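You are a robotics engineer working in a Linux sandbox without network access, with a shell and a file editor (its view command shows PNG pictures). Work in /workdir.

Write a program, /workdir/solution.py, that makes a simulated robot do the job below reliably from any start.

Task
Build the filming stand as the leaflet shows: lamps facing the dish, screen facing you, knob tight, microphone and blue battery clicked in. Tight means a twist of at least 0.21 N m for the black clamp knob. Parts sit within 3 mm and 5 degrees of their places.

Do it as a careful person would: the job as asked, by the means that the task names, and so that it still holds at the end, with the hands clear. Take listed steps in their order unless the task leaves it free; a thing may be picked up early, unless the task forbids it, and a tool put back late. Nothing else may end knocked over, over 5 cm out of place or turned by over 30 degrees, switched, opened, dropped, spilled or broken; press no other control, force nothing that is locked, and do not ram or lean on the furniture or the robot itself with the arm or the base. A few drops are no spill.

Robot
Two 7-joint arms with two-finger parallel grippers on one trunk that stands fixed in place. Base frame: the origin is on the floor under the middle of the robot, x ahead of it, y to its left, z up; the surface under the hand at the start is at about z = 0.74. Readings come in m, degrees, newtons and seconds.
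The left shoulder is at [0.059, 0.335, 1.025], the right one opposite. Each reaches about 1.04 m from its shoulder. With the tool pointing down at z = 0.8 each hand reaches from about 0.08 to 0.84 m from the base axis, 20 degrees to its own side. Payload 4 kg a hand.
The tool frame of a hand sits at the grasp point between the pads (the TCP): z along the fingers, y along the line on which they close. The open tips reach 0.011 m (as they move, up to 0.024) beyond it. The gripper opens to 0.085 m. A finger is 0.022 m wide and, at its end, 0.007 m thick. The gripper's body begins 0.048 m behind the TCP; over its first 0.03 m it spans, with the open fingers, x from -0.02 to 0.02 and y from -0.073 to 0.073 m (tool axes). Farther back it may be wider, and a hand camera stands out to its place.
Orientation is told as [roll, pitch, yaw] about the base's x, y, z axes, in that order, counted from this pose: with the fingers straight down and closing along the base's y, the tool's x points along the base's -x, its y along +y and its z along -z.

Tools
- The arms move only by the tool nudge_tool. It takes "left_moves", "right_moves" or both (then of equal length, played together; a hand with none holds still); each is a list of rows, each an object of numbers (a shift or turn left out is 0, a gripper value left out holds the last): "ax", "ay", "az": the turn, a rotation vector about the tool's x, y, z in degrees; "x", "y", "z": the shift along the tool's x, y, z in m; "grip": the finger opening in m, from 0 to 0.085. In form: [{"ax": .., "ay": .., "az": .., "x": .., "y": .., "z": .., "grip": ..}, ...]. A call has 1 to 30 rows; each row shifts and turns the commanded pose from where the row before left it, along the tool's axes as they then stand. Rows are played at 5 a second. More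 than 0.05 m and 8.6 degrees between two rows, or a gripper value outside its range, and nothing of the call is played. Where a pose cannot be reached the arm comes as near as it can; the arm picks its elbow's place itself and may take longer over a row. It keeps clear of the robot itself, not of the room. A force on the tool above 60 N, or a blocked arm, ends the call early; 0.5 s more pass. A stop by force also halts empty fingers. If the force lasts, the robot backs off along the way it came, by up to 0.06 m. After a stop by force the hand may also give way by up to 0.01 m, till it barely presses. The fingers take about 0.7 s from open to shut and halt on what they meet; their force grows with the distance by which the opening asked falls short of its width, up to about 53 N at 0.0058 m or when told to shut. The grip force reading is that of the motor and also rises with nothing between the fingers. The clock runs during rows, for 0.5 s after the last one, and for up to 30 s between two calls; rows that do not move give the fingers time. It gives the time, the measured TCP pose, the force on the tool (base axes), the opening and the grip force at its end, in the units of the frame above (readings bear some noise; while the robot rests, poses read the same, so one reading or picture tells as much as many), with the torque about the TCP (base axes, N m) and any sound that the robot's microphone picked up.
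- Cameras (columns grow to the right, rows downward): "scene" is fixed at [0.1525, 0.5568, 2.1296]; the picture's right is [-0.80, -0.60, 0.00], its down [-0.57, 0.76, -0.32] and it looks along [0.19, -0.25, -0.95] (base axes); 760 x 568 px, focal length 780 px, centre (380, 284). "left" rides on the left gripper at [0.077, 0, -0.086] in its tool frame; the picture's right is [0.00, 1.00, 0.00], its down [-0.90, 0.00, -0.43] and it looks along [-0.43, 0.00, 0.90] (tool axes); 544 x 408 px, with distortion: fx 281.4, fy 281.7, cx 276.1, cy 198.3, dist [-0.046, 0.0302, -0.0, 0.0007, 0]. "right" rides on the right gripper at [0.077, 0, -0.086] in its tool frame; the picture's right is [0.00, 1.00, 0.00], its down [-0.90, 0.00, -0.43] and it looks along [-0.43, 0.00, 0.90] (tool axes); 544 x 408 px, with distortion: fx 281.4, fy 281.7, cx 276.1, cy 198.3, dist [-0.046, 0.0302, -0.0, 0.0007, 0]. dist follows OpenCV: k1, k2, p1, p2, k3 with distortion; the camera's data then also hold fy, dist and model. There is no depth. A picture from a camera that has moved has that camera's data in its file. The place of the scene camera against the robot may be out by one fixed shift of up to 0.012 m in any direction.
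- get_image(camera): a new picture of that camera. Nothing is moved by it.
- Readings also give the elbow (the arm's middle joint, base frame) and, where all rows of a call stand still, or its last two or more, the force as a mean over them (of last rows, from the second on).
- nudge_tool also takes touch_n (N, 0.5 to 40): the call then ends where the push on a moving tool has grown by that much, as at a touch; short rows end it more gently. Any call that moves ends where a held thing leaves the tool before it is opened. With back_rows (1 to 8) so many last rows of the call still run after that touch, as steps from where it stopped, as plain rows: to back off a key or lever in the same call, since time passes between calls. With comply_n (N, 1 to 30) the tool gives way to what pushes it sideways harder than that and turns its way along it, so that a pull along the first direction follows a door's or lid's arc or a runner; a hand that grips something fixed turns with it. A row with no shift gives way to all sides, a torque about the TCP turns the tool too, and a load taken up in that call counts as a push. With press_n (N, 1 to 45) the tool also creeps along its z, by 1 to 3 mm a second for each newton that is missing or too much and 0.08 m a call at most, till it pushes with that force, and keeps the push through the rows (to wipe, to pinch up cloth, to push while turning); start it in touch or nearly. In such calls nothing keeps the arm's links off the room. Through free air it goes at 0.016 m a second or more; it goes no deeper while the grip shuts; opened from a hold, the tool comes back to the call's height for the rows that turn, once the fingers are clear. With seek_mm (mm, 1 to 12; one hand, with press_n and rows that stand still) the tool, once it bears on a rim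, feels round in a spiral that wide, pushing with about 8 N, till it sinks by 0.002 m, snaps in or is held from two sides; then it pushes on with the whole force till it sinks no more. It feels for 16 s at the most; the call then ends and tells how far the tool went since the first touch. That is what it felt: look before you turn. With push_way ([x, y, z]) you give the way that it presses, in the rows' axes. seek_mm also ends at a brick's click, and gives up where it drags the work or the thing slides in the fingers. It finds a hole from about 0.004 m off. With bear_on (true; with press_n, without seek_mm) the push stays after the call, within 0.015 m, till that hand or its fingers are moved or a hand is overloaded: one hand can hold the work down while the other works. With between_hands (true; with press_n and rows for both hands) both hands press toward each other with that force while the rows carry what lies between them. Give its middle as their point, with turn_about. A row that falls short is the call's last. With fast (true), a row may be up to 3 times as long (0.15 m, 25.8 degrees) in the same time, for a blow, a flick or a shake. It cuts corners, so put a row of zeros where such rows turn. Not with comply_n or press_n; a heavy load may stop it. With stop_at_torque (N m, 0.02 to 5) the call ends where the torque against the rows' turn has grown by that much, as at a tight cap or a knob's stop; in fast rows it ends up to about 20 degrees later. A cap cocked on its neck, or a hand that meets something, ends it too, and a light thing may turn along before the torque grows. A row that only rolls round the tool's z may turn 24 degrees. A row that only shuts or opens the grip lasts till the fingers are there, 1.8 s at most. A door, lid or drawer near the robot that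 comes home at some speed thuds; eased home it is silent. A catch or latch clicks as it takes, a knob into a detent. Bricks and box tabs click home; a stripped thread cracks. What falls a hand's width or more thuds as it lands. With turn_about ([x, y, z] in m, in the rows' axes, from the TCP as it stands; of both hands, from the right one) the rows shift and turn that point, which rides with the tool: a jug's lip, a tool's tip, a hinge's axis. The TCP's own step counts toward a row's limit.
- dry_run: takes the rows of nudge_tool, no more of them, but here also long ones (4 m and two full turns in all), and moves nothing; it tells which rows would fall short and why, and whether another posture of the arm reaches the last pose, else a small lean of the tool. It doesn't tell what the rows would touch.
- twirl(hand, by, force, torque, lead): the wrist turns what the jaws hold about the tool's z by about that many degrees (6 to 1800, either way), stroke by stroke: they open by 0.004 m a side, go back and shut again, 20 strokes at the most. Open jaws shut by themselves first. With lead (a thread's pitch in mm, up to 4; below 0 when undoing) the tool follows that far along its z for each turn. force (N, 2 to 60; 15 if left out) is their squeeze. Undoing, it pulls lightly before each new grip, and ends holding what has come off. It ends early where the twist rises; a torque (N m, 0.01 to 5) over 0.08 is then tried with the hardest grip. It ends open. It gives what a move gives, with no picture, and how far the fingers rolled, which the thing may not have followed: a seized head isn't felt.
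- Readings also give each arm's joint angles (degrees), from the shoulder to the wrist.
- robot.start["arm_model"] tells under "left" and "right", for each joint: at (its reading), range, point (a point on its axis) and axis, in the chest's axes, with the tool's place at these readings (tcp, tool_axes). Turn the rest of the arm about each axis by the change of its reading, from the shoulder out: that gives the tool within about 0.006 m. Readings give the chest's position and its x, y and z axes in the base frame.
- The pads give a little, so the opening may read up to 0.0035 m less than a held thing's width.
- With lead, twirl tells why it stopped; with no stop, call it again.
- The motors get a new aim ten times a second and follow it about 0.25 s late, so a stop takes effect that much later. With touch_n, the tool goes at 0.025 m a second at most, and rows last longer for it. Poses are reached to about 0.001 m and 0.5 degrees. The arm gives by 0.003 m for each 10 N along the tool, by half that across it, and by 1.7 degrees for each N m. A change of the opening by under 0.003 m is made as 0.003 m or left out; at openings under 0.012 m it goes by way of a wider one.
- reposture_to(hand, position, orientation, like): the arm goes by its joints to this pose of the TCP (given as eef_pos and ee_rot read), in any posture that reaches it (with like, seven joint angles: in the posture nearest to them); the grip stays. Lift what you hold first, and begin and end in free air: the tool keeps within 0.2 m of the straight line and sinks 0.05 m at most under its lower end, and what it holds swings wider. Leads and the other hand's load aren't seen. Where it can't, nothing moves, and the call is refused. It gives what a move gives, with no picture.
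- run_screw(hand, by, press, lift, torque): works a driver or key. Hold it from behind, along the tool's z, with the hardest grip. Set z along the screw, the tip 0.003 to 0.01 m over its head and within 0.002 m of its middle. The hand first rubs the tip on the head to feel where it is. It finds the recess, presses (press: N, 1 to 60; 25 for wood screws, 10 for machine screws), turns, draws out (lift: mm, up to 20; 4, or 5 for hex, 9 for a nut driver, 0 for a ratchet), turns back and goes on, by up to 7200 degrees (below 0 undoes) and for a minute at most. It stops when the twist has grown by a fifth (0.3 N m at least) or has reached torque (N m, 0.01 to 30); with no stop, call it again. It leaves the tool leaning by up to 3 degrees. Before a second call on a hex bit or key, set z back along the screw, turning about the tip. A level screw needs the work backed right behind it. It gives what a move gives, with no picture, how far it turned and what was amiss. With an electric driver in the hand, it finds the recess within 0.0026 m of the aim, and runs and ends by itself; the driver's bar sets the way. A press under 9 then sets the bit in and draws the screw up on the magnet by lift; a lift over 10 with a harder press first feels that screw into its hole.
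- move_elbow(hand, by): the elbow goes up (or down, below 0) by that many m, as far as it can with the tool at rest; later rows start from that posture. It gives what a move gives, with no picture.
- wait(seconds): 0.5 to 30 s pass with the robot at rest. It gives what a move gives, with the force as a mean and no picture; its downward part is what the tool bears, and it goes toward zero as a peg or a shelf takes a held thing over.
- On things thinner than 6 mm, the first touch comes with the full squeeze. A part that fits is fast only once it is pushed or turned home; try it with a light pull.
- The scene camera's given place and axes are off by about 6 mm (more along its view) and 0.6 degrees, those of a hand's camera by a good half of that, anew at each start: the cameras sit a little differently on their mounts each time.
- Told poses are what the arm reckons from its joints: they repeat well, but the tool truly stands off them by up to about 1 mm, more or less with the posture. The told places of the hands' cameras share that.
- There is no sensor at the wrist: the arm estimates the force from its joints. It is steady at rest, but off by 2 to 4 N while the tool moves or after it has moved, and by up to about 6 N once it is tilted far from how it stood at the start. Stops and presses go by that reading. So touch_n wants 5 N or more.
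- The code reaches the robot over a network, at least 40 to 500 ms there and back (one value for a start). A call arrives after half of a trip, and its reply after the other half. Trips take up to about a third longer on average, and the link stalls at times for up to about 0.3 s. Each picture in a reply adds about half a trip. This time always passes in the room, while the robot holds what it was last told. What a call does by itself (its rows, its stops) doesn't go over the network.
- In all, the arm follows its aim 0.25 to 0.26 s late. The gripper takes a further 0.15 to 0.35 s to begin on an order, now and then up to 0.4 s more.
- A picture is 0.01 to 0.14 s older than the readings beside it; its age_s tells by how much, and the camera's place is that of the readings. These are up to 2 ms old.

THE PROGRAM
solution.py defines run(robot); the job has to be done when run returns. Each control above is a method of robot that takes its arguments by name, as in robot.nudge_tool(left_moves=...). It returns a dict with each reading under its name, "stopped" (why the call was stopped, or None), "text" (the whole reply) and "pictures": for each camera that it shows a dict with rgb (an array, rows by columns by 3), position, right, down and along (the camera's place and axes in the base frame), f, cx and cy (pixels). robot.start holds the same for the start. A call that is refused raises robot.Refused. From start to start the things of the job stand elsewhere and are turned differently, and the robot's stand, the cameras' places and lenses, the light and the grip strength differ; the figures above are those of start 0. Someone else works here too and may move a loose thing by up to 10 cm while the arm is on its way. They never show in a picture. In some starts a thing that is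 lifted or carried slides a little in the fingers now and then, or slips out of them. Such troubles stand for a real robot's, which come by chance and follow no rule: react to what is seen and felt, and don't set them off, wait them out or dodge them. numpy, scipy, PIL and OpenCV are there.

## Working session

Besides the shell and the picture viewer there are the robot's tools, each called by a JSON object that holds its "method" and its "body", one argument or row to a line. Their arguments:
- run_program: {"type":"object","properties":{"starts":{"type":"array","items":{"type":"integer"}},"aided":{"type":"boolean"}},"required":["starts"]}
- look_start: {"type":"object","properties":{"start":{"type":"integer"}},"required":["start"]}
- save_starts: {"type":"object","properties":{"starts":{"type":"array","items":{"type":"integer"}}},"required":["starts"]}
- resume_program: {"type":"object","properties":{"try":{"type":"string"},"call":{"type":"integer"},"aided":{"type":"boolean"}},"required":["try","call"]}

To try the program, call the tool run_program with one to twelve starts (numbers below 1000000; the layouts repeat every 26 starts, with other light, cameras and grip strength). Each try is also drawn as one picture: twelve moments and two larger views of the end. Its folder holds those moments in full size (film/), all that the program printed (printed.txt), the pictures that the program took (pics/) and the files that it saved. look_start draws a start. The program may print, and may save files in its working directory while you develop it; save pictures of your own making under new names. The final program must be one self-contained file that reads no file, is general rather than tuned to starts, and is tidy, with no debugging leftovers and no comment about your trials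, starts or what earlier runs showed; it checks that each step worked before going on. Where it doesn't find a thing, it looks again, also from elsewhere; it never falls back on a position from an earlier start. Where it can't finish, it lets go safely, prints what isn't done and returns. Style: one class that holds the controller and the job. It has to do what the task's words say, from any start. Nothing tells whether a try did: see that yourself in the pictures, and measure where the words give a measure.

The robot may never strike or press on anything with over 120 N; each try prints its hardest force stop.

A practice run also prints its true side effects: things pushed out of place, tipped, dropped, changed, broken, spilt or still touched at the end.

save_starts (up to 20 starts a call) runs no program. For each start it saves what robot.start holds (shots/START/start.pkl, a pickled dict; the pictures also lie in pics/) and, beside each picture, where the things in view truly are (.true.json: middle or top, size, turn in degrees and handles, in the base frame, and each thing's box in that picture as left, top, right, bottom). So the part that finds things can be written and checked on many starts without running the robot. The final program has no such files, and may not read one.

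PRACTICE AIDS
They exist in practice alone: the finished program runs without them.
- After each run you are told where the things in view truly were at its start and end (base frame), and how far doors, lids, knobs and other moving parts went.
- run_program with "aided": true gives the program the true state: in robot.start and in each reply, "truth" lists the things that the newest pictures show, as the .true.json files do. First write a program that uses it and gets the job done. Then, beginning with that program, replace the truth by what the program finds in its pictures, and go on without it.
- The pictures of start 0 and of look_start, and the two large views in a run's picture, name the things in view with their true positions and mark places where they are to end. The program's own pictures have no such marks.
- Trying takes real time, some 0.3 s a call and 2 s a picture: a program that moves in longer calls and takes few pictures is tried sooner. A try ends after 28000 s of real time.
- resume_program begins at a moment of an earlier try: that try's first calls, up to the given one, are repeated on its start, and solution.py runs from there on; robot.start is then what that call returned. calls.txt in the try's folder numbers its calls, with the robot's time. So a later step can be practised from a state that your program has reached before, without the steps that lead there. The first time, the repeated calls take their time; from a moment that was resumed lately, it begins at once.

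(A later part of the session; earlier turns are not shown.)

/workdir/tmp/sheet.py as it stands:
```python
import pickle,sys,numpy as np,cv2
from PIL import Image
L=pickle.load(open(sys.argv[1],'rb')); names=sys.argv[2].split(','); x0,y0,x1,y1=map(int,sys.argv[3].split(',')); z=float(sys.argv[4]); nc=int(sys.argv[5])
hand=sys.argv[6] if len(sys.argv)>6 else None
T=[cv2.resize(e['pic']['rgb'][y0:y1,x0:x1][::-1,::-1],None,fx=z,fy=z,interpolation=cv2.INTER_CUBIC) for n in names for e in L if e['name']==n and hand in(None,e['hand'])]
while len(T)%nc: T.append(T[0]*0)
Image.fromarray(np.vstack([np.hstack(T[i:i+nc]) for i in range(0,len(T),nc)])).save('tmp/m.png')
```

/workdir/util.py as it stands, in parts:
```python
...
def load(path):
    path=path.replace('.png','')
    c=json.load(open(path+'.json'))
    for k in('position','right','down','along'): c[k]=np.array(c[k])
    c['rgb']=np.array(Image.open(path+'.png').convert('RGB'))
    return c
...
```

View /workdir/tmp/m.png

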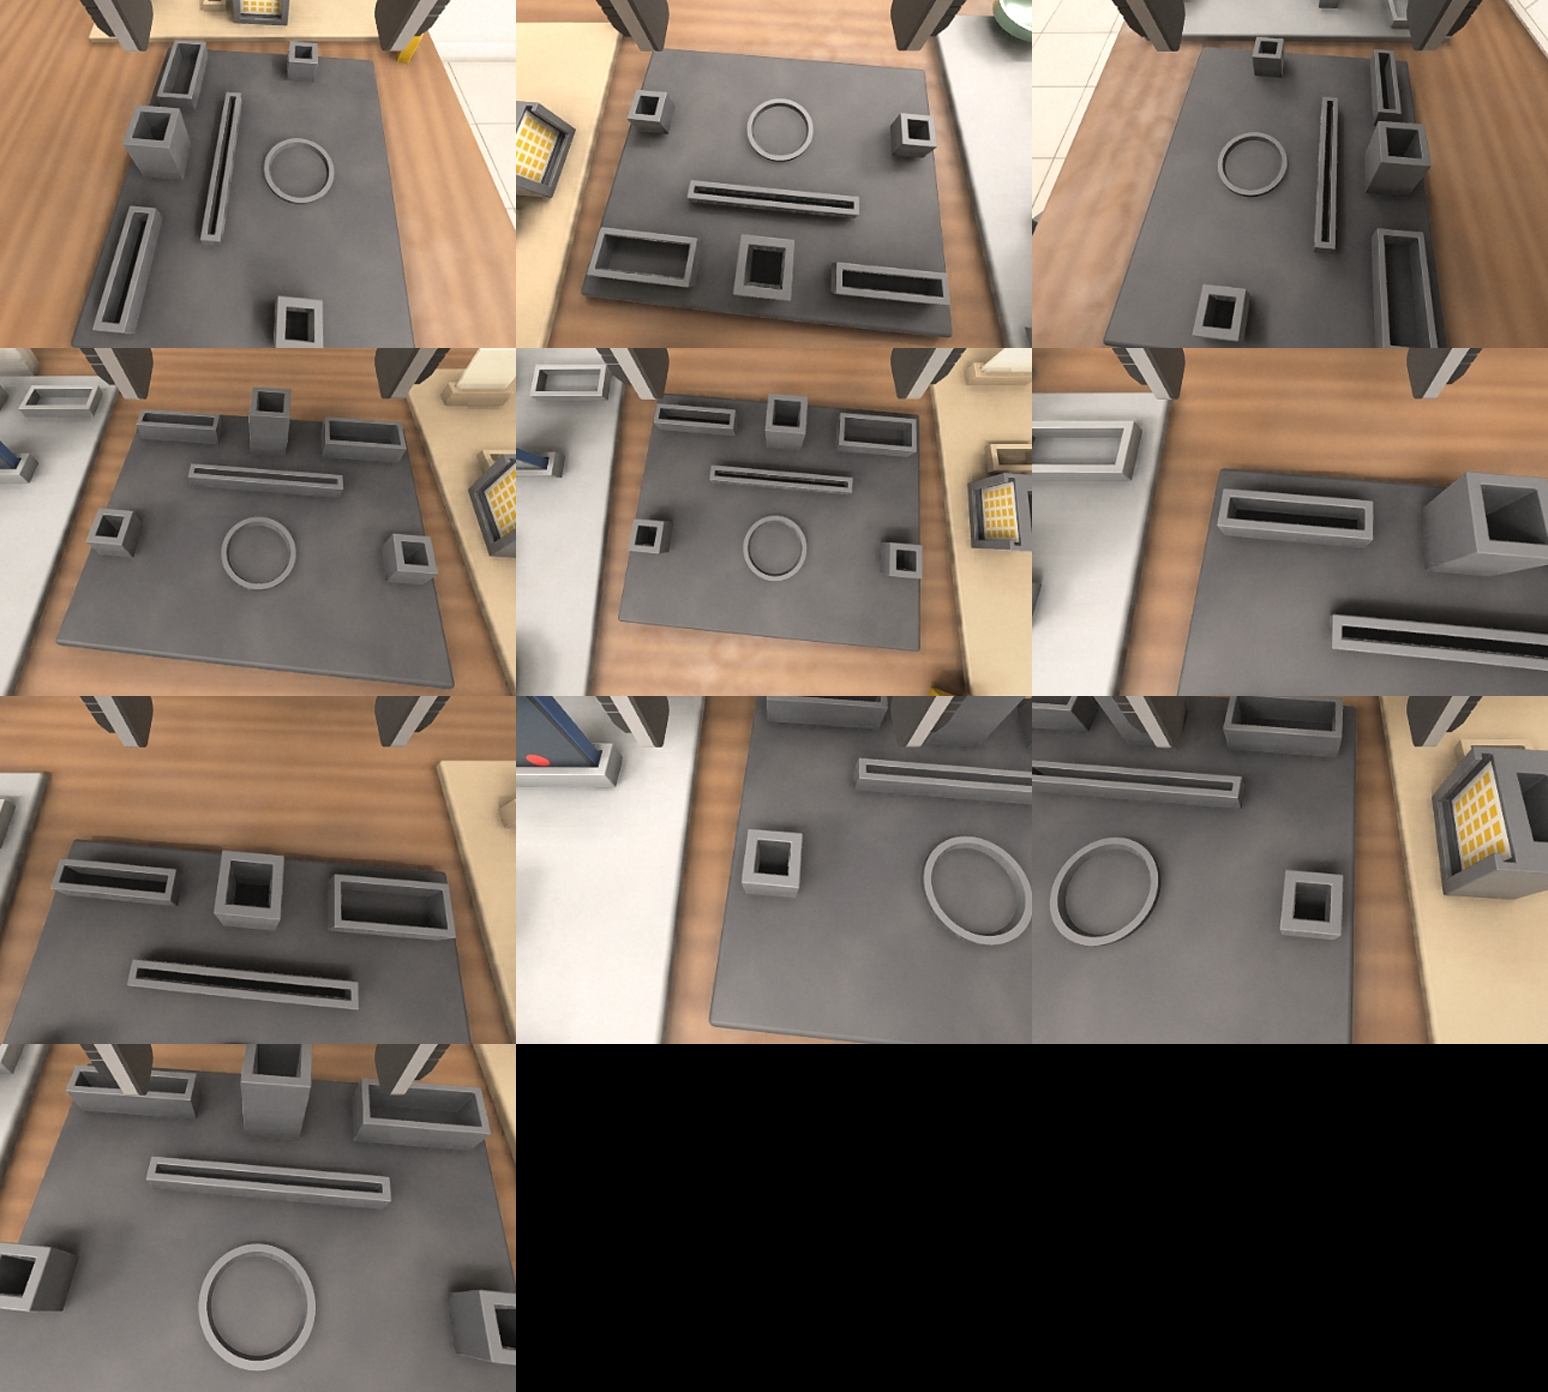

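{"method": "run_program", "body": {
  "starts": [8]
}}

```text
start 8: the program ran to its end; ended at 152 s after 134 calls; force stops 0; side effects: none; picture: runs/006_start8/film.png
truly, at the start (base frame, m): camera stand base middle [0.567, -0.02, 0.772], turned -95.0 degrees; small tasting dish middle [0.424, 0.214, 0.763], turned 165.0 degrees; white reflector card middle [0.61, 0.365, 0.79], turned -91.0 degrees; blue monitor middle [0.608, 0.21, 0.807], turned -91.0 degrees; white power bank middle [0.751, 0.259, 0.782], turned 94.0 degrees; square column middle [0.69, 0.394, 0.843], turned -91.0 degrees; red boom middle [0.514, 0.323, 0.766], turned 179.0 degrees; small black camera middle [0.528, -0.333, 0.773], turned -75.0 degrees; orange windshield middle [0.641, -0.403, 0.768], turned -107.0 degrees; lamp stalk middle [0.689, 0.309, 0.795], turned -91.0 degrees; grey lamp head middle [0.562, -0.205, 0.775], turned 176.0 degrees; yellow lamp battery middle [0.417, -0.155, 0.76], turned 71.0 degrees; lamp diffuser middle [0.693, -0.23, 0.781], turned -90.0 degrees; lamp stalk middle [0.688, 0.249, 0.795], turned -91.0 degrees; grey lamp head middle [0.615, -0.528, 0.758], turned -13.0 degrees; yellow lamp battery middle [0.72, -0.533, 0.746], turned 170.0 degrees
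truly, at the end (base frame, m): camera stand base middle [0.567, -0.02, 0.772], turned -95.0 degrees; small tasting dish middle [0.424, 0.214, 0.763], turned 165.0 degrees; white reflector card middle [0.61, 0.365, 0.79], turned -91.0 degrees; blue monitor middle [0.608, 0.21, 0.807], turned -91.0 degrees; white power bank middle [0.751, 0.259, 0.782], turned 94.0 degrees; square column middle [0.69, 0.394, 0.843], turned -91.0 degrees; red boom middle [0.514, 0.323, 0.766], turned 179.0 degrees; small black camera middle [0.528, -0.333, 0.773], turned -75.0 degrees; orange windshield middle [0.641, -0.403, 0.768], turned -107.0 degrees; lamp stalk middle [0.689, 0.309, 0.795], turned -91.0 degrees; grey lamp head middle [0.562, -0.205, 0.775], turned 176.0 degrees; yellow lamp battery middle [0.417, -0.155, 0.76], turned 71.0 degrees; lamp diffuser middle [0.693, -0.23, 0.781], turned -90.0 degrees; lamp stalk middle [0.688, 0.249, 0.795], turned -91.0 degrees; grey lamp head middle [0.615, -0.528, 0.758], turned -13.0 degrees; yellow lamp battery middle [0.72, -0.533, 0.746], turned 170.0 degrees
```

```bash
cd /workdir; cp runs/006_start8/log.pkl data/right8.pkl; python3 tmp/sheet.py data/right8.pkl head,camera,mic,wind,headl 186,60,366,230 2.0 5; cp tmp/m.png tmp/m2.png; python3 tmp/sheet.py data/left8.pkl dish,knob,boom,monitor,column,stalks 146,20,406,250 1.6 4
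```

```text
(no output)
```

View /workdir/tmp/m2.png

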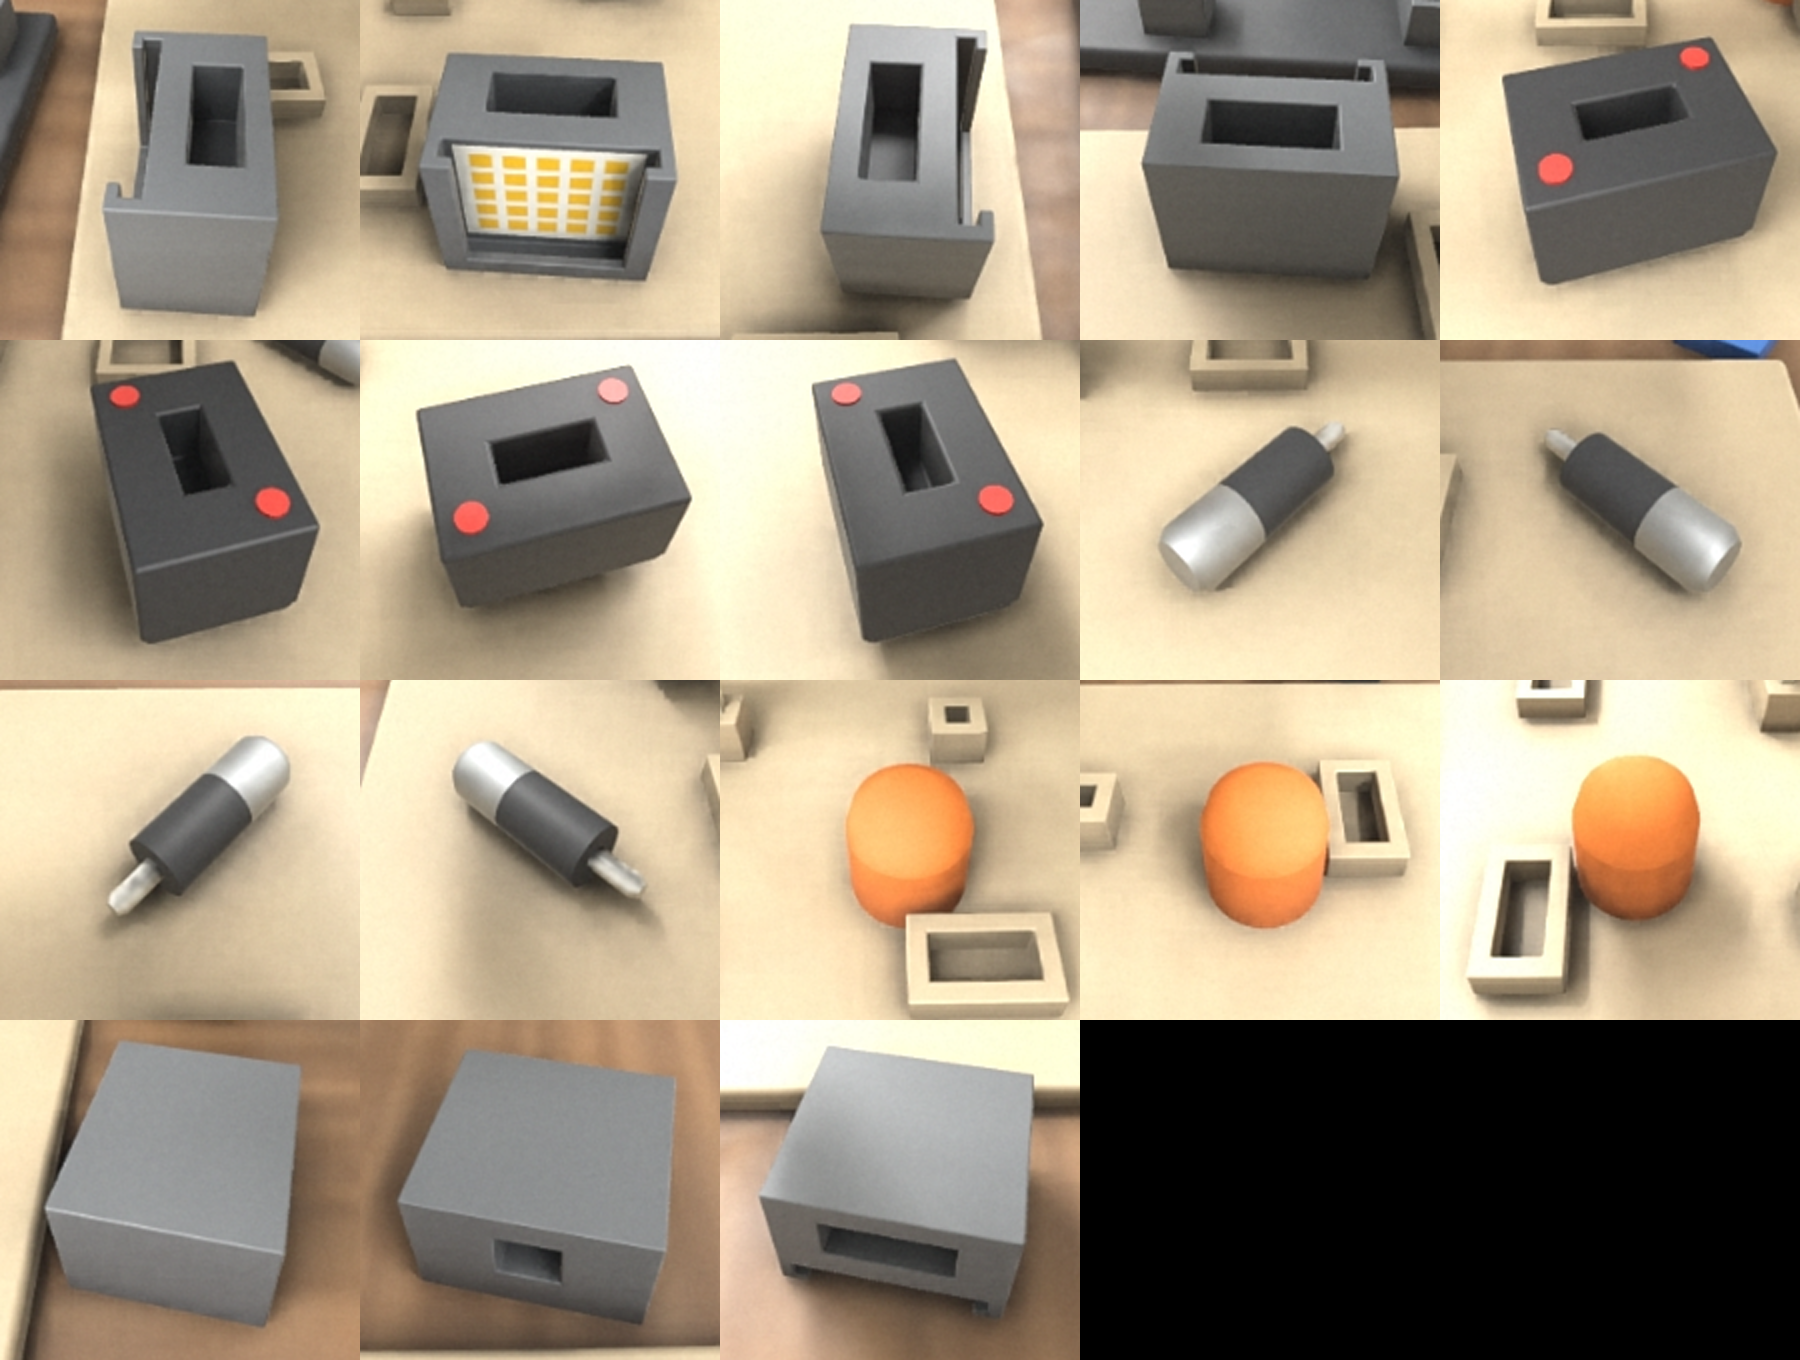

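View /workdir/tmp/m.png

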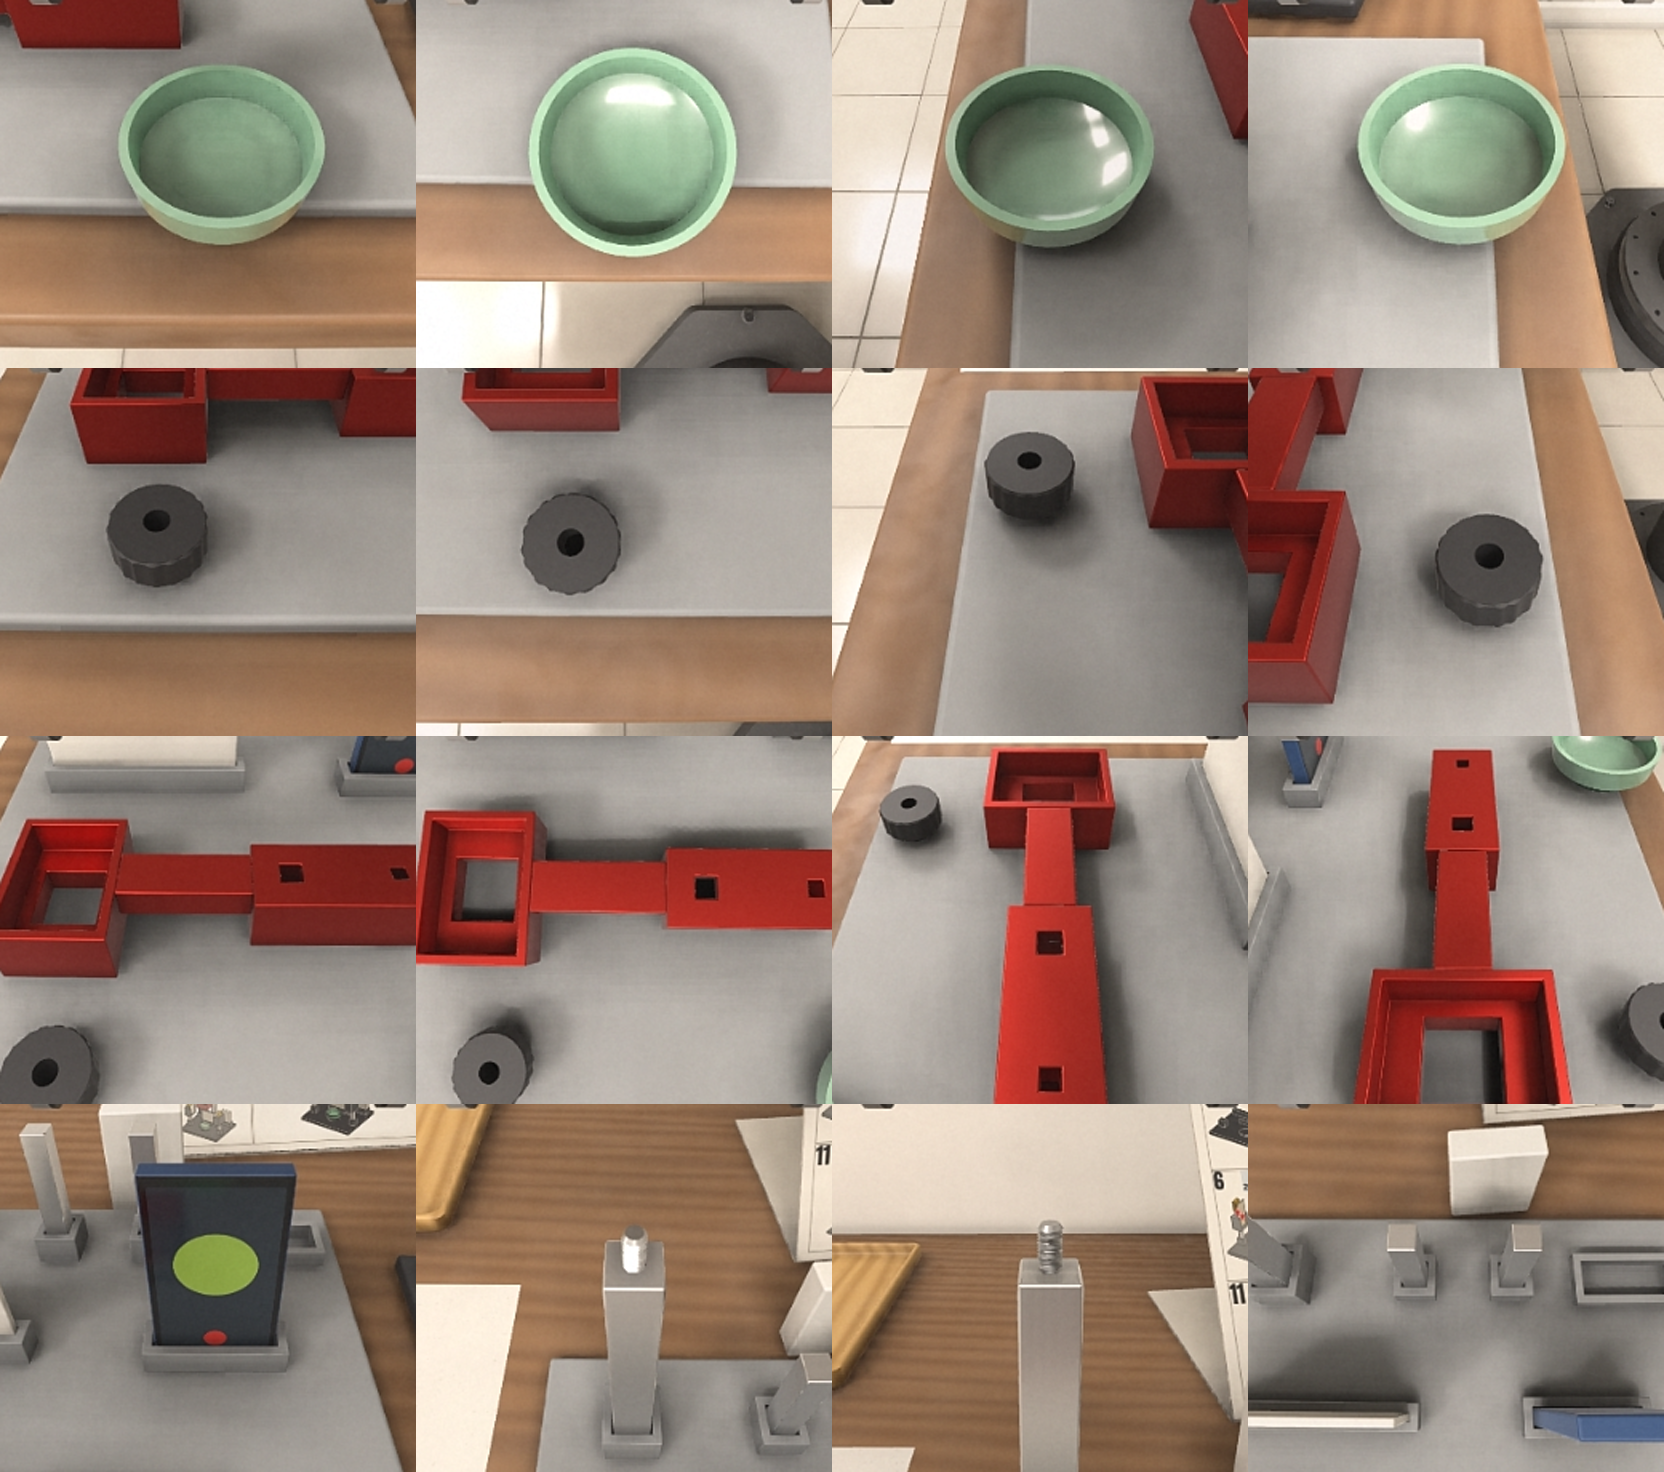

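```bash
cd /workdir
mkdir -p src; cat > src/a_geometry.py <<'E'
"""Builds the filming stand of the leaflet with two arms and their hand cameras.

Every part has a small solid model.  The models are fitted to the edges and colours in the
pictures, grasps are planned against them, and each part is looked at again before it is
taken, while it is held and after it has been put in its place.
"""
import itertools
from types import SimpleNamespace as Record

import cv2
import numpy as np
from scipy.spatial.transform import Rotation

MM = 0.001
EX, EY, EZ = np.eye(3)


# ---------------------------------------------------------------------------------------------
# Poses are 4 x 4 matrices in metres; angles are in degrees unless a name says otherwise.
# ---------------------------------------------------------------------------------------------

def unit(v):
    v = np.asarray(v, float)
    return v / np.maximum(np.linalg.norm(v, axis=-1, keepdims=True), 1e-12)


def turn(axis, degrees):
    """Rotation matrix (or matrices) about an axis."""
    return Rotation.from_rotvec(np.radians(np.asarray(degrees, float))[..., None] * unit(axis)).as_matrix()


def pose(rotation=np.eye(3), position=(0, 0, 0)):
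    rotation, position = np.asarray(rotation, float), np.asarray(position, float)
    out = np.zeros(np.broadcast_shapes(rotation.shape[:-2], position.shape[:-1]) + (4, 4))
    out[..., :3, :3], out[..., :3, 3], out[..., 3, 3] = rotation, position, 1
    return out


def at(x=0, y=0, z=0, yaw=0):
    """A pose given in millimetres."""
    return pose(turn(EZ, yaw), np.array([x, y, z]) * MM)


def inverse(t):
    r = np.swapaxes(t[..., :3, :3], -1, -2)
    return pose(r, -(r @ t[..., :3, 3:])[..., 0])


def apply(t, points):
    return np.asarray(points) @ np.swapaxes(t[..., :3, :3], -1, -2) + (t[:3, 3] if t.ndim == 2 else t[..., None, :3, 3])


def shifted(t, by):
    return pose(t[..., :3, :3], t[..., :3, 3] + by)


def twisted(t, change, about):
    """t after a turn about a point and a shift; change = rotation vector (radians) and shift."""
    r = Rotation.from_rotvec(change[:3]).as_matrix()
    return pose(r, about - r @ about + change[3:]) @ t


def angle_of(r):
    return np.degrees(np.arccos(np.clip((np.trace(r[..., :3, :3], axis1=-2, axis2=-1) - 1) / 2, -1, 1)))


def angle_between(a, b):
    return np.degrees(np.arccos(np.clip(np.sum(unit(a) * unit(b), -1), -1, 1)))


def swing(a, b):
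    """The shortest rotation that takes direction a to direction b."""
    axis = np.cross(a, b)
    if np.linalg.norm(axis) < 1e-9:
        axis = np.cross(a, np.eye(3)[np.argmin(np.abs(a))])
    return turn(axis, angle_between(a, b))


def heading(v):
    return np.degrees(np.arctan2(v[1], v[0]))


def wrapped(degrees):
    return (degrees + 180) % 360 - 180


# ---------------------------------------------------------------------------------------------
# Solid models: blocks less pockets, turned profiles and painted patches, given in millimetres.
# ---------------------------------------------------------------------------------------------

RIDGE, GROOVE, SMOOTH, PAINTED = range(4)


def block(width, depth, bottom, top, x=0, y=0):
    return np.array([[x - width / 2, y - depth / 2, bottom], [x + width / 2, y + depth / 2, top]], float)


def filled_cells(blocks, pockets):
    """Cuts space at every face and tells which cells are solid."""
    every = np.array(list(blocks) + list(pockets))
    cuts = [np.unique(every[:, :, a].round(6)) for a in range(3)]
    middles = np.stack(np.meshgrid(*[(c[1:] + c[:-1]) / 2 for c in cuts], indexing='ij'), -1)
    solid = np.zeros(middles.shape[:3], bool)
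    for boxes, value in ((blocks, True), (pockets, False)):
        for low, high in boxes:
            solid[((middles > low) & (middles < high)).all(-1)] = value
    return cuts, solid


def cell_edges(cuts, solid):
    """Straight edges as (start, end, normal, other normal, kind)."""
    edges = []
    for a in range(3):
        b, c = (a + 1) % 3, (a + 2) % 3
        s = np.pad(solid, 1).transpose(b, c, a).astype(int)
        code = s[:-1, :-1] + 2 * s[1:, :-1] + 4 * s[:-1, 1:] + 8 * s[1:, 1:]
        for quadrant, kind in itertools.product(range(4), (RIDGE, GROOVE)):
            change = np.diff((code == (1 << quadrant if kind == RIDGE else 15 - (1 << quadrant))).astype(int))
            side = -1 if kind == RIDGE else 1
            normals = side * (2 * (quadrant & 1) - 1) * np.eye(3)[b], side * ((quadrant & 2) - 1) * np.eye(3)[c]
            for (i, j, first), (_, _, last) in zip(np.argwhere(change > 0), np.argwhere(change < 0)):
                ends = np.zeros((2, 3))
                ends[:, b], ends[:, c], ends[:, a] = cuts[b][i], cuts[c][j], cuts[a][[first, last]]
                edges.append((*ends, *normals, kind))
    return edges


def merged_cells(cuts, solid):
    """Few boxes that together fill the solid cells."""
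    left, boxes = solid.copy(), []
    while left.any():
        low = np.argwhere(left.transpose(2, 0, 1))[0][[1, 2, 0]]
        high = low + 1
        for a in range(3):
            while high[a] < solid.shape[a] and solid[tuple(map(slice, low, high + np.eye(3, dtype=int)[a]))].all():
                high[a] += 1
        left[tuple(map(slice, low, high))] = False
        boxes.append([[cuts[a][end[a]] for a in range(3)] for end in (low, high)])
    return boxes


def face_points(low, high, step):
    """Points and normals on the six faces of a box."""
    for a, side in itertools.product(range(3), (0, 1)):
        counts = np.maximum(((high - low) / step).round().astype(int), 1)
        ticks = [low[k] + (np.arange(counts[k]) + 0.5) / counts[k] * (high[k] - low[k]) for k in range(3)]
        ticks[a] = np.array([(low, high)[side][a]])
        yield np.stack(np.meshgrid(*ticks), -1).reshape(-1, 3), (2 * side - 1) * np.eye(3)[a]


def lathe(profile, paints=None, x=0, y=0, cores=(), facets=36):
    """A turned body: (radius, height) from its bottom outward and up; cores are solid drums in it."""
    return Record(profile=np.array(profile, float), paints=paints, centre=np.array([x, y, 0.0]),
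                  cores=cores, facets=facets)


def lathe_surface(body, paint, step):
    """Edges and painted surface points of a turned body."""
    edges, skin = [], []
    ring = lambda offset: turn(EZ, (np.arange(body.facets + 1) + offset) * 360 / body.facets)
    corner, middle = ring(0), ring(0.5)
    points = np.c_[body.profile[:, 0], np.zeros(len(body.profile)), body.profile[:, 1]]
    along = unit(np.diff(points, axis=0))
    normals = np.cross(EY, along)
    paints = body.paints or [paint] * len(along)
    for i, normal in enumerate(normals):
        a, b = points[i], points[i + 1]
        rows = max(int(round(np.linalg.norm(b - a) / step)), 1)
        for p in a + (np.arange(rows)[:, None] + 0.5) / rows * (b - a):
            count = max(int(2 * np.pi * p[0] / step), 3)
            around = turn(EZ, np.arange(count) * 360 / count)
            skin.append((around @ p + body.centre, around @ normal, paints[i]))
        for k in range(body.facets):
            if normal[0] > 0.05:
                edges.append((corner[k + 1] @ a + body.centre, corner[k + 1] @ b + body.centre,
                              middle[k] @ normal, middle[k + 1] @ normal, SMOOTH))
            if i:
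                bend = angle_between(normals[i - 1], normal)
                hollow = along[i] @ normals[i - 1] > 1e-6
                kind = (GROOVE if hollow else RIDGE) if bend > 38 else PAINTED if paints[i] != paints[i - 1] else SMOOTH
                if kind != SMOOTH or not hollow:
                    wide = a * [1 / np.cos(np.pi / body.facets), 1, 1]
                    edges.append((corner[k] @ wide + body.centre, corner[k + 1] @ wide + body.centre,
                                  middle[k] @ normals[i - 1], middle[k] @ normal, kind))
    return edges, skin


def patch(centre, across, up, paint, oval=False):
    """A flat painted mark; across and up are its half axes, and it faces along across x up."""
    return Record(centre=np.array(centre, float), across=np.array(across, float), up=np.array(up, float),
                  paint=paint, oval=oval)


def patch_surface(mark, step):
    normal = unit(np.cross(mark.across, mark.up))
    angles = np.radians(np.arange(0, 361, 30) if mark.oval else np.arange(45, 406, 90))
    reach = 1.03 if mark.oval else np.sqrt(2)
    rim = mark.centre + reach * (np.cos(angles)[:, None] * mark.across + np.sin(angles)[:, None] * mark.up)
    counts = [max(int(2 * np.linalg.norm(half) / step), 2) for half in (mark.across, mark.up)]
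    u, v = [g.reshape(-1, 1) for g in np.meshgrid(*[(np.arange(n) + 0.5) * 2 / n - 1 for n in counts])]
    points = (mark.centre + u * mark.across + v * mark.up)[(np.hypot(u, v)[:, 0] < 0.9) | (not mark.oval)]
    return [(a, b, normal, normal, PAINTED) for a, b in zip(rim, rim[1:])], [(points, normal, mark.paint)]


def under_patch(mark, points):
    offset = points - mark.centre
    u, v = offset @ mark.across / (mark.across @ mark.across), offset @ mark.up / (mark.up @ mark.up)
    return (np.abs(offset @ unit(np.cross(mark.across, mark.up))) < 1.5) & (np.maximum(abs(u), abs(v)) < 1.15)


def drum_boxes(radius, bottom, top, x=0, y=0):
    """Four boxes whose union is the octagon round a drum."""
    half = np.array([radius, radius * np.tan(np.pi / 8), (top - bottom) / 2]) * MM
    return [(at(x, y, (top + bottom) / 2, yaw), half) for yaw in (0, 45, 90, 135)]


def box_set(boxes):
    """Boxes as arrays of poses and half sizes."""
    return Record(poses=np.array([b[0] for b in boxes]).reshape(-1, 4, 4),
                  halves=np.array([b[1] for b in boxes]).reshape(-1, 3))


def as_box(ends):
    return at(*np.mean(ends, axis=0)), (np.array(ends[1]) - ends[0]) / 2 * MM


def make_shape(paint, blocks=(), pockets=(), lathes=(), patches=(), step=2.5):
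    edges, skin, solids = [], [], []
    if len(blocks):
        cuts, solid = filled_cells(blocks, pockets)
        edges += cell_edges(cuts, solid)
        solids = merged_cells(cuts, solid)
        within = lambda p, boxes: np.any([((p > lo) & (p < hi)).all(1) for lo, hi in boxes] or [p[:, 0] > 1e9], 0)
        for low, high in blocks:
            for points, normal in face_points(low, high, 1.5 * step):
                bare = ~within(points + 0.1 * normal, blocks)
                for mark in patches:
                    bare &= ~under_patch(mark, points)
                hole = within(points - 0.1 * normal, pockets)
                skin.append((points[bare & ~hole], normal, paint))
    for body in lathes:
        more_edges, more_skin = lathe_surface(body, paint, 1.5 * step)
        edges, skin = edges + more_edges, skin + more_skin
    for mark in patches:
        more_edges, more_skin = patch_surface(mark, 1.5 * step)
        edges, skin = edges + more_edges, skin + more_skin
    skin = [s for s in skin if s[2] and len(s[0])]
    start, end, normal, other, kind = map(np.array, zip(*edges))
    lengths = np.linalg.norm(end - start, axis=1)
    counts = np.maximum((lengths / step).round().astype(int), 1)
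    line = np.repeat(np.arange(len(counts)), counts)
    share = np.concatenate([(np.arange(n) + 0.5) / n for n in counts])
    drums = [(*core, *body.centre[:2]) for body in lathes for core in body.cores]
    corners = np.vstack([start, end]) * MM
    middle = (corners.min(0) + corners.max(0)) / 2
    return Record(
        paint=paint, lines=np.stack([start, end], 1) * MM, line=line, share=share,
        points=(start[line] + share[:, None] * (end - start)[line]) * MM, tangents=unit(end - start)[line],
        normals=np.stack([normal, other])[:, line], kinds=kind[line], lengths=(lengths / counts)[line] * MM,
        skin=np.vstack([s[0] for s in skin]) * MM,
        skin_normals=np.vstack([np.broadcast_to(s[1], s[0].shape) for s in skin]),
        skin_paints=np.concatenate([[s[2]] * len(s[0]) for s in skin]),
        solids=box_set([as_box(b) for b in solids]), drums=np.array(drums).reshape(-1, 5) * MM,
        hull=box_set([as_box(b) for b in blocks] + [b for d in drums for b in drum_boxes(*d)]),
        corners=np.unique(corners.round(6), axis=0), middle=middle,
        radius=np.linalg.norm(corners - middle, axis=1).max())


def placed(boxes, t):
    return Record(poses=t @ boxes.poses, halves=boxes.halves)


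def joined(sets):
    sets = list(sets) + [box_set([])]
    return Record(poses=np.concatenate([s.poses for s in sets]), halves=np.concatenate([s.halves for s in sets]))


def boxes_hide(boxes, eye, points, slack=0.4 * MM):
    """Whether boxes stand between the eye and each point."""
    if not len(boxes.poses) or not len(points):
        return np.zeros(len(points), bool)
    rotations, halves = boxes.poses[:, :3, :3], boxes.halves[:, None] - slack
    origin = (eye - boxes.poses[:, None, :3, 3]) @ rotations
    rays = (points - eye) @ rotations
    rays = np.where(np.abs(rays) < 1e-9, 1e-9, rays)
    spread, centre = np.abs(halves / rays), -origin / rays
    enter, leave = (centre - spread).max(-1), (centre + spread).min(-1)
    return ((enter < leave) & (enter < 1) & (leave > 0)).any(0)


def drums_hide(drums, eye, points, slack=0.4 * MM):
    """Whether upright drums (radius, bottom, top, x, y) stand between the eye and each point."""
    hidden = np.zeros(len(points), bool)
    rays = points - eye
    rise = np.where(np.abs(rays[:, 2]) < 1e-9, 1e-9, rays[:, 2])
    for radius, bottom, top, x, y in drums:
        origin = eye[:2] - (x, y)
        a, b = np.sum(rays[:, :2] ** 2, 1) + 1e-15, rays[:, :2] @ origin
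        root = np.sqrt(np.maximum(b * b - a * (origin @ origin - (radius - slack) ** 2), 0))
        low, high = (bottom + slack - eye[2]) / rise, (top - slack - eye[2]) / rise
        enter = np.maximum((-b - root) / a, np.minimum(low, high))
        leave = np.minimum((-b + root) / a, np.maximum(low, high))
        hidden |= (enter < leave) & (enter < 1) & (leave > 0)
    return hidden


def shape_hides(shape, t, eye, points):
    back = inverse(t)
    eye, points = apply(back, eye), apply(back, points)
    return boxes_hide(shape.solids, eye, points) | drums_hide(shape.drums, eye, points)


def box_gaps(moving, frames, fixed, beyond=0.03):
    """Least gap between a set of boxes, put at each of the frames, and a fixed set (below 0: overlap)."""
    frames = np.reshape(frames, (-1, 4, 4))
    gaps = np.full(len(frames), beyond)
    if not len(fixed.poses) or not len(moving.poses):
        return gaps
    reach = np.linalg.norm(moving.halves, axis=1)
    for first in range(0, len(frames), 200):
        poses = frames[first:first + 200, None] @ moving.poses
        centres = poses[..., :3, 3].reshape(-1, 3)
        local = (centres[None] - fixed.poses[:, None, :3, 3]) @ fixed.poses[:, :3, :3]
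        apart = np.linalg.norm(np.maximum(np.abs(local) - fixed.halves[:, None], 0), axis=-1)
        j, f, i = np.nonzero(apart.reshape(len(apart), len(poses), -1) < reach + beyond)
        offset = local.reshape(len(apart), len(poses), -1, 3)[j, f, i]
        r = np.swapaxes(fixed.poses[j, :3, :3], 1, 2) @ poses[f, i, :3, :3]
        a, b, size = fixed.halves[j], moving.halves[i], np.abs(r)
        gap = np.maximum((np.abs(offset) - a - np.einsum('nij,nj->ni', size, b)).max(1, initial=-1),
                         (np.abs(np.einsum('nij,ni->nj', r, offset)) - b - np.einsum('nij,ni->nj', size, a)).max(1, initial=-1))
        near = np.nonzero(gap < beyond)[0]
        offset, r, a, b, size, gap = offset[near], r[near], a[near], b[near], size[near], gap[near]
        for p, q in itertools.product(range(3), repeat=2):
            p1, p2, q1, q2 = (p + 1) % 3, (p + 2) % 3, (q + 1) % 3, (q + 2) % 3
            length = np.hypot(r[:, p1, q], r[:, p2, q])
            span = (np.abs(offset[:, p2] * r[:, p1, q] - offset[:, p1] * r[:, p2, q])
                    - a[:, p1] * size[:, p2, q] - a[:, p2] * size[:, p1, q]
                    - b[:, q1] * size[:, p, q2] - b[:, q2] * size[:, p, q1])
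            gap = np.where(length > 0.05, np.maximum(gap, span / np.maximum(length, 0.05)), gap)
        np.minimum.at(gaps, first + f[near], gap)
    return gaps
E
cat > tmp/mount.py <<'E'
import pickle,numpy as np
from scipy.spatial.transform import Rotation as Rot
R0=np.diag([-1.,1,-1])
def m(p,rot,c):
    R=Rot.from_euler('xyz',rot,degrees=True).as_matrix()@R0
    C=np.stack([c['right'],c['down'],c['along']],1)
    N=np.array([[0,1,0],[-np.cos(np.radians(25.5)),0,-np.sin(np.radians(25.5))],[-np.sin(np.radians(25.5)),0,np.cos(np.radians(25.5))]]).T
    return np.r_[R.T@(c['position']-p)*1000,np.degrees(Rot.from_matrix(R.T@C@N.T).as_rotvec())]
np.set_printoptions(precision=2,suppress=True)
for s in (0,1,2,4,8,26):
    d=pickle.load(open(f'shots/{s}/start.pkl','rb'))
    print(s,*[m(d[h+'_eef_pos'],d[h+'_ee_rot'],d['pictures'][h]) for h in('left','right')])
for f in('left8','right8'):
    L=pickle.load(open(f'data/{f}.pkl','rb'))
    A=np.array([m(e['pos'],e['rot'],e['pic']) for e in L if e['hand']==f[:-1]]);print(A.mean(0),A.std(0)); print(A[:6])
E
python3 tmp/mount.py
```

```text
0 [ 77.49  -1.41 -85.4    0.05  -0.01  -0.06] [ 76.2    1.   -85.8    0.01   0.07  -0.03]
1 [ 77.1   -1.4  -85.5    0.03  -0.04   0.06] [ 76.5    0.9  -85.6    0.02  -0.05   0.04]
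2 [ 77.25  -1.56 -85.43   0.09   0.08  -0.04] [ 76.5    1.1  -85.7    0.03   0.03  -0.04]
4 [ 77.1   -1.8  -85.5    0.02  -0.01  -0.01] [ 76.05   0.6  -85.53  -0.02   0.01   0.01]
8 [ 77.6   -1.36 -85.7   -0.    -0.1   -0.  ] [ 76.5    1.1  -85.6   -0.01  -0.09  -0.07]
26 [ 77.95  -1.76 -85.24  -0.08  -0.04   0.  ] [ 76.1    0.85 -85.6   -0.05   0.01   0.  ]
[ 77.3   -1.47 -85.63  -0.02  -0.01  -0.06] [0.31 0.26 0.38 0.07 0.07 0.04]
[[ 77.11  -1.37 -85.51  -0.01  -0.08   0.01]
 [ 77.16  -0.71 -85.6   -0.06  -0.06  -0.03]
 [ 77.93  -1.28 -85.04  -0.    -0.06  -0.08]
 [ 77.29  -1.49 -85.88  -0.01  -0.11  -0.11]
 [ 77.61  -1.22 -85.84   0.06  -0.12  -0.07]
 [ 77.1   -1.44 -85.51   0.02   0.01  -0.08]]
[ 76.31   0.79 -85.7   -0.02  -0.    -0.03] [0.29 0.25 0.29 0.07 0.08 0.12]
[[ 76.3    0.83 -85.66  -0.04  -0.11   0.03]
 [ 76.21   0.65 -85.63  -0.09  -0.11  -0.06]
 [ 76.45   0.45 -85.27  -0.06  -0.01  -0.07]
 [ 76.11   0.7  -85.91  -0.02  -0.07  -0.08]
 [ 76.2    0.8  -85.68  -0.04   0.04  -0.08]
 [ 76.67   0.95 -85.56   0.01  -0.07  -0.05]]
```

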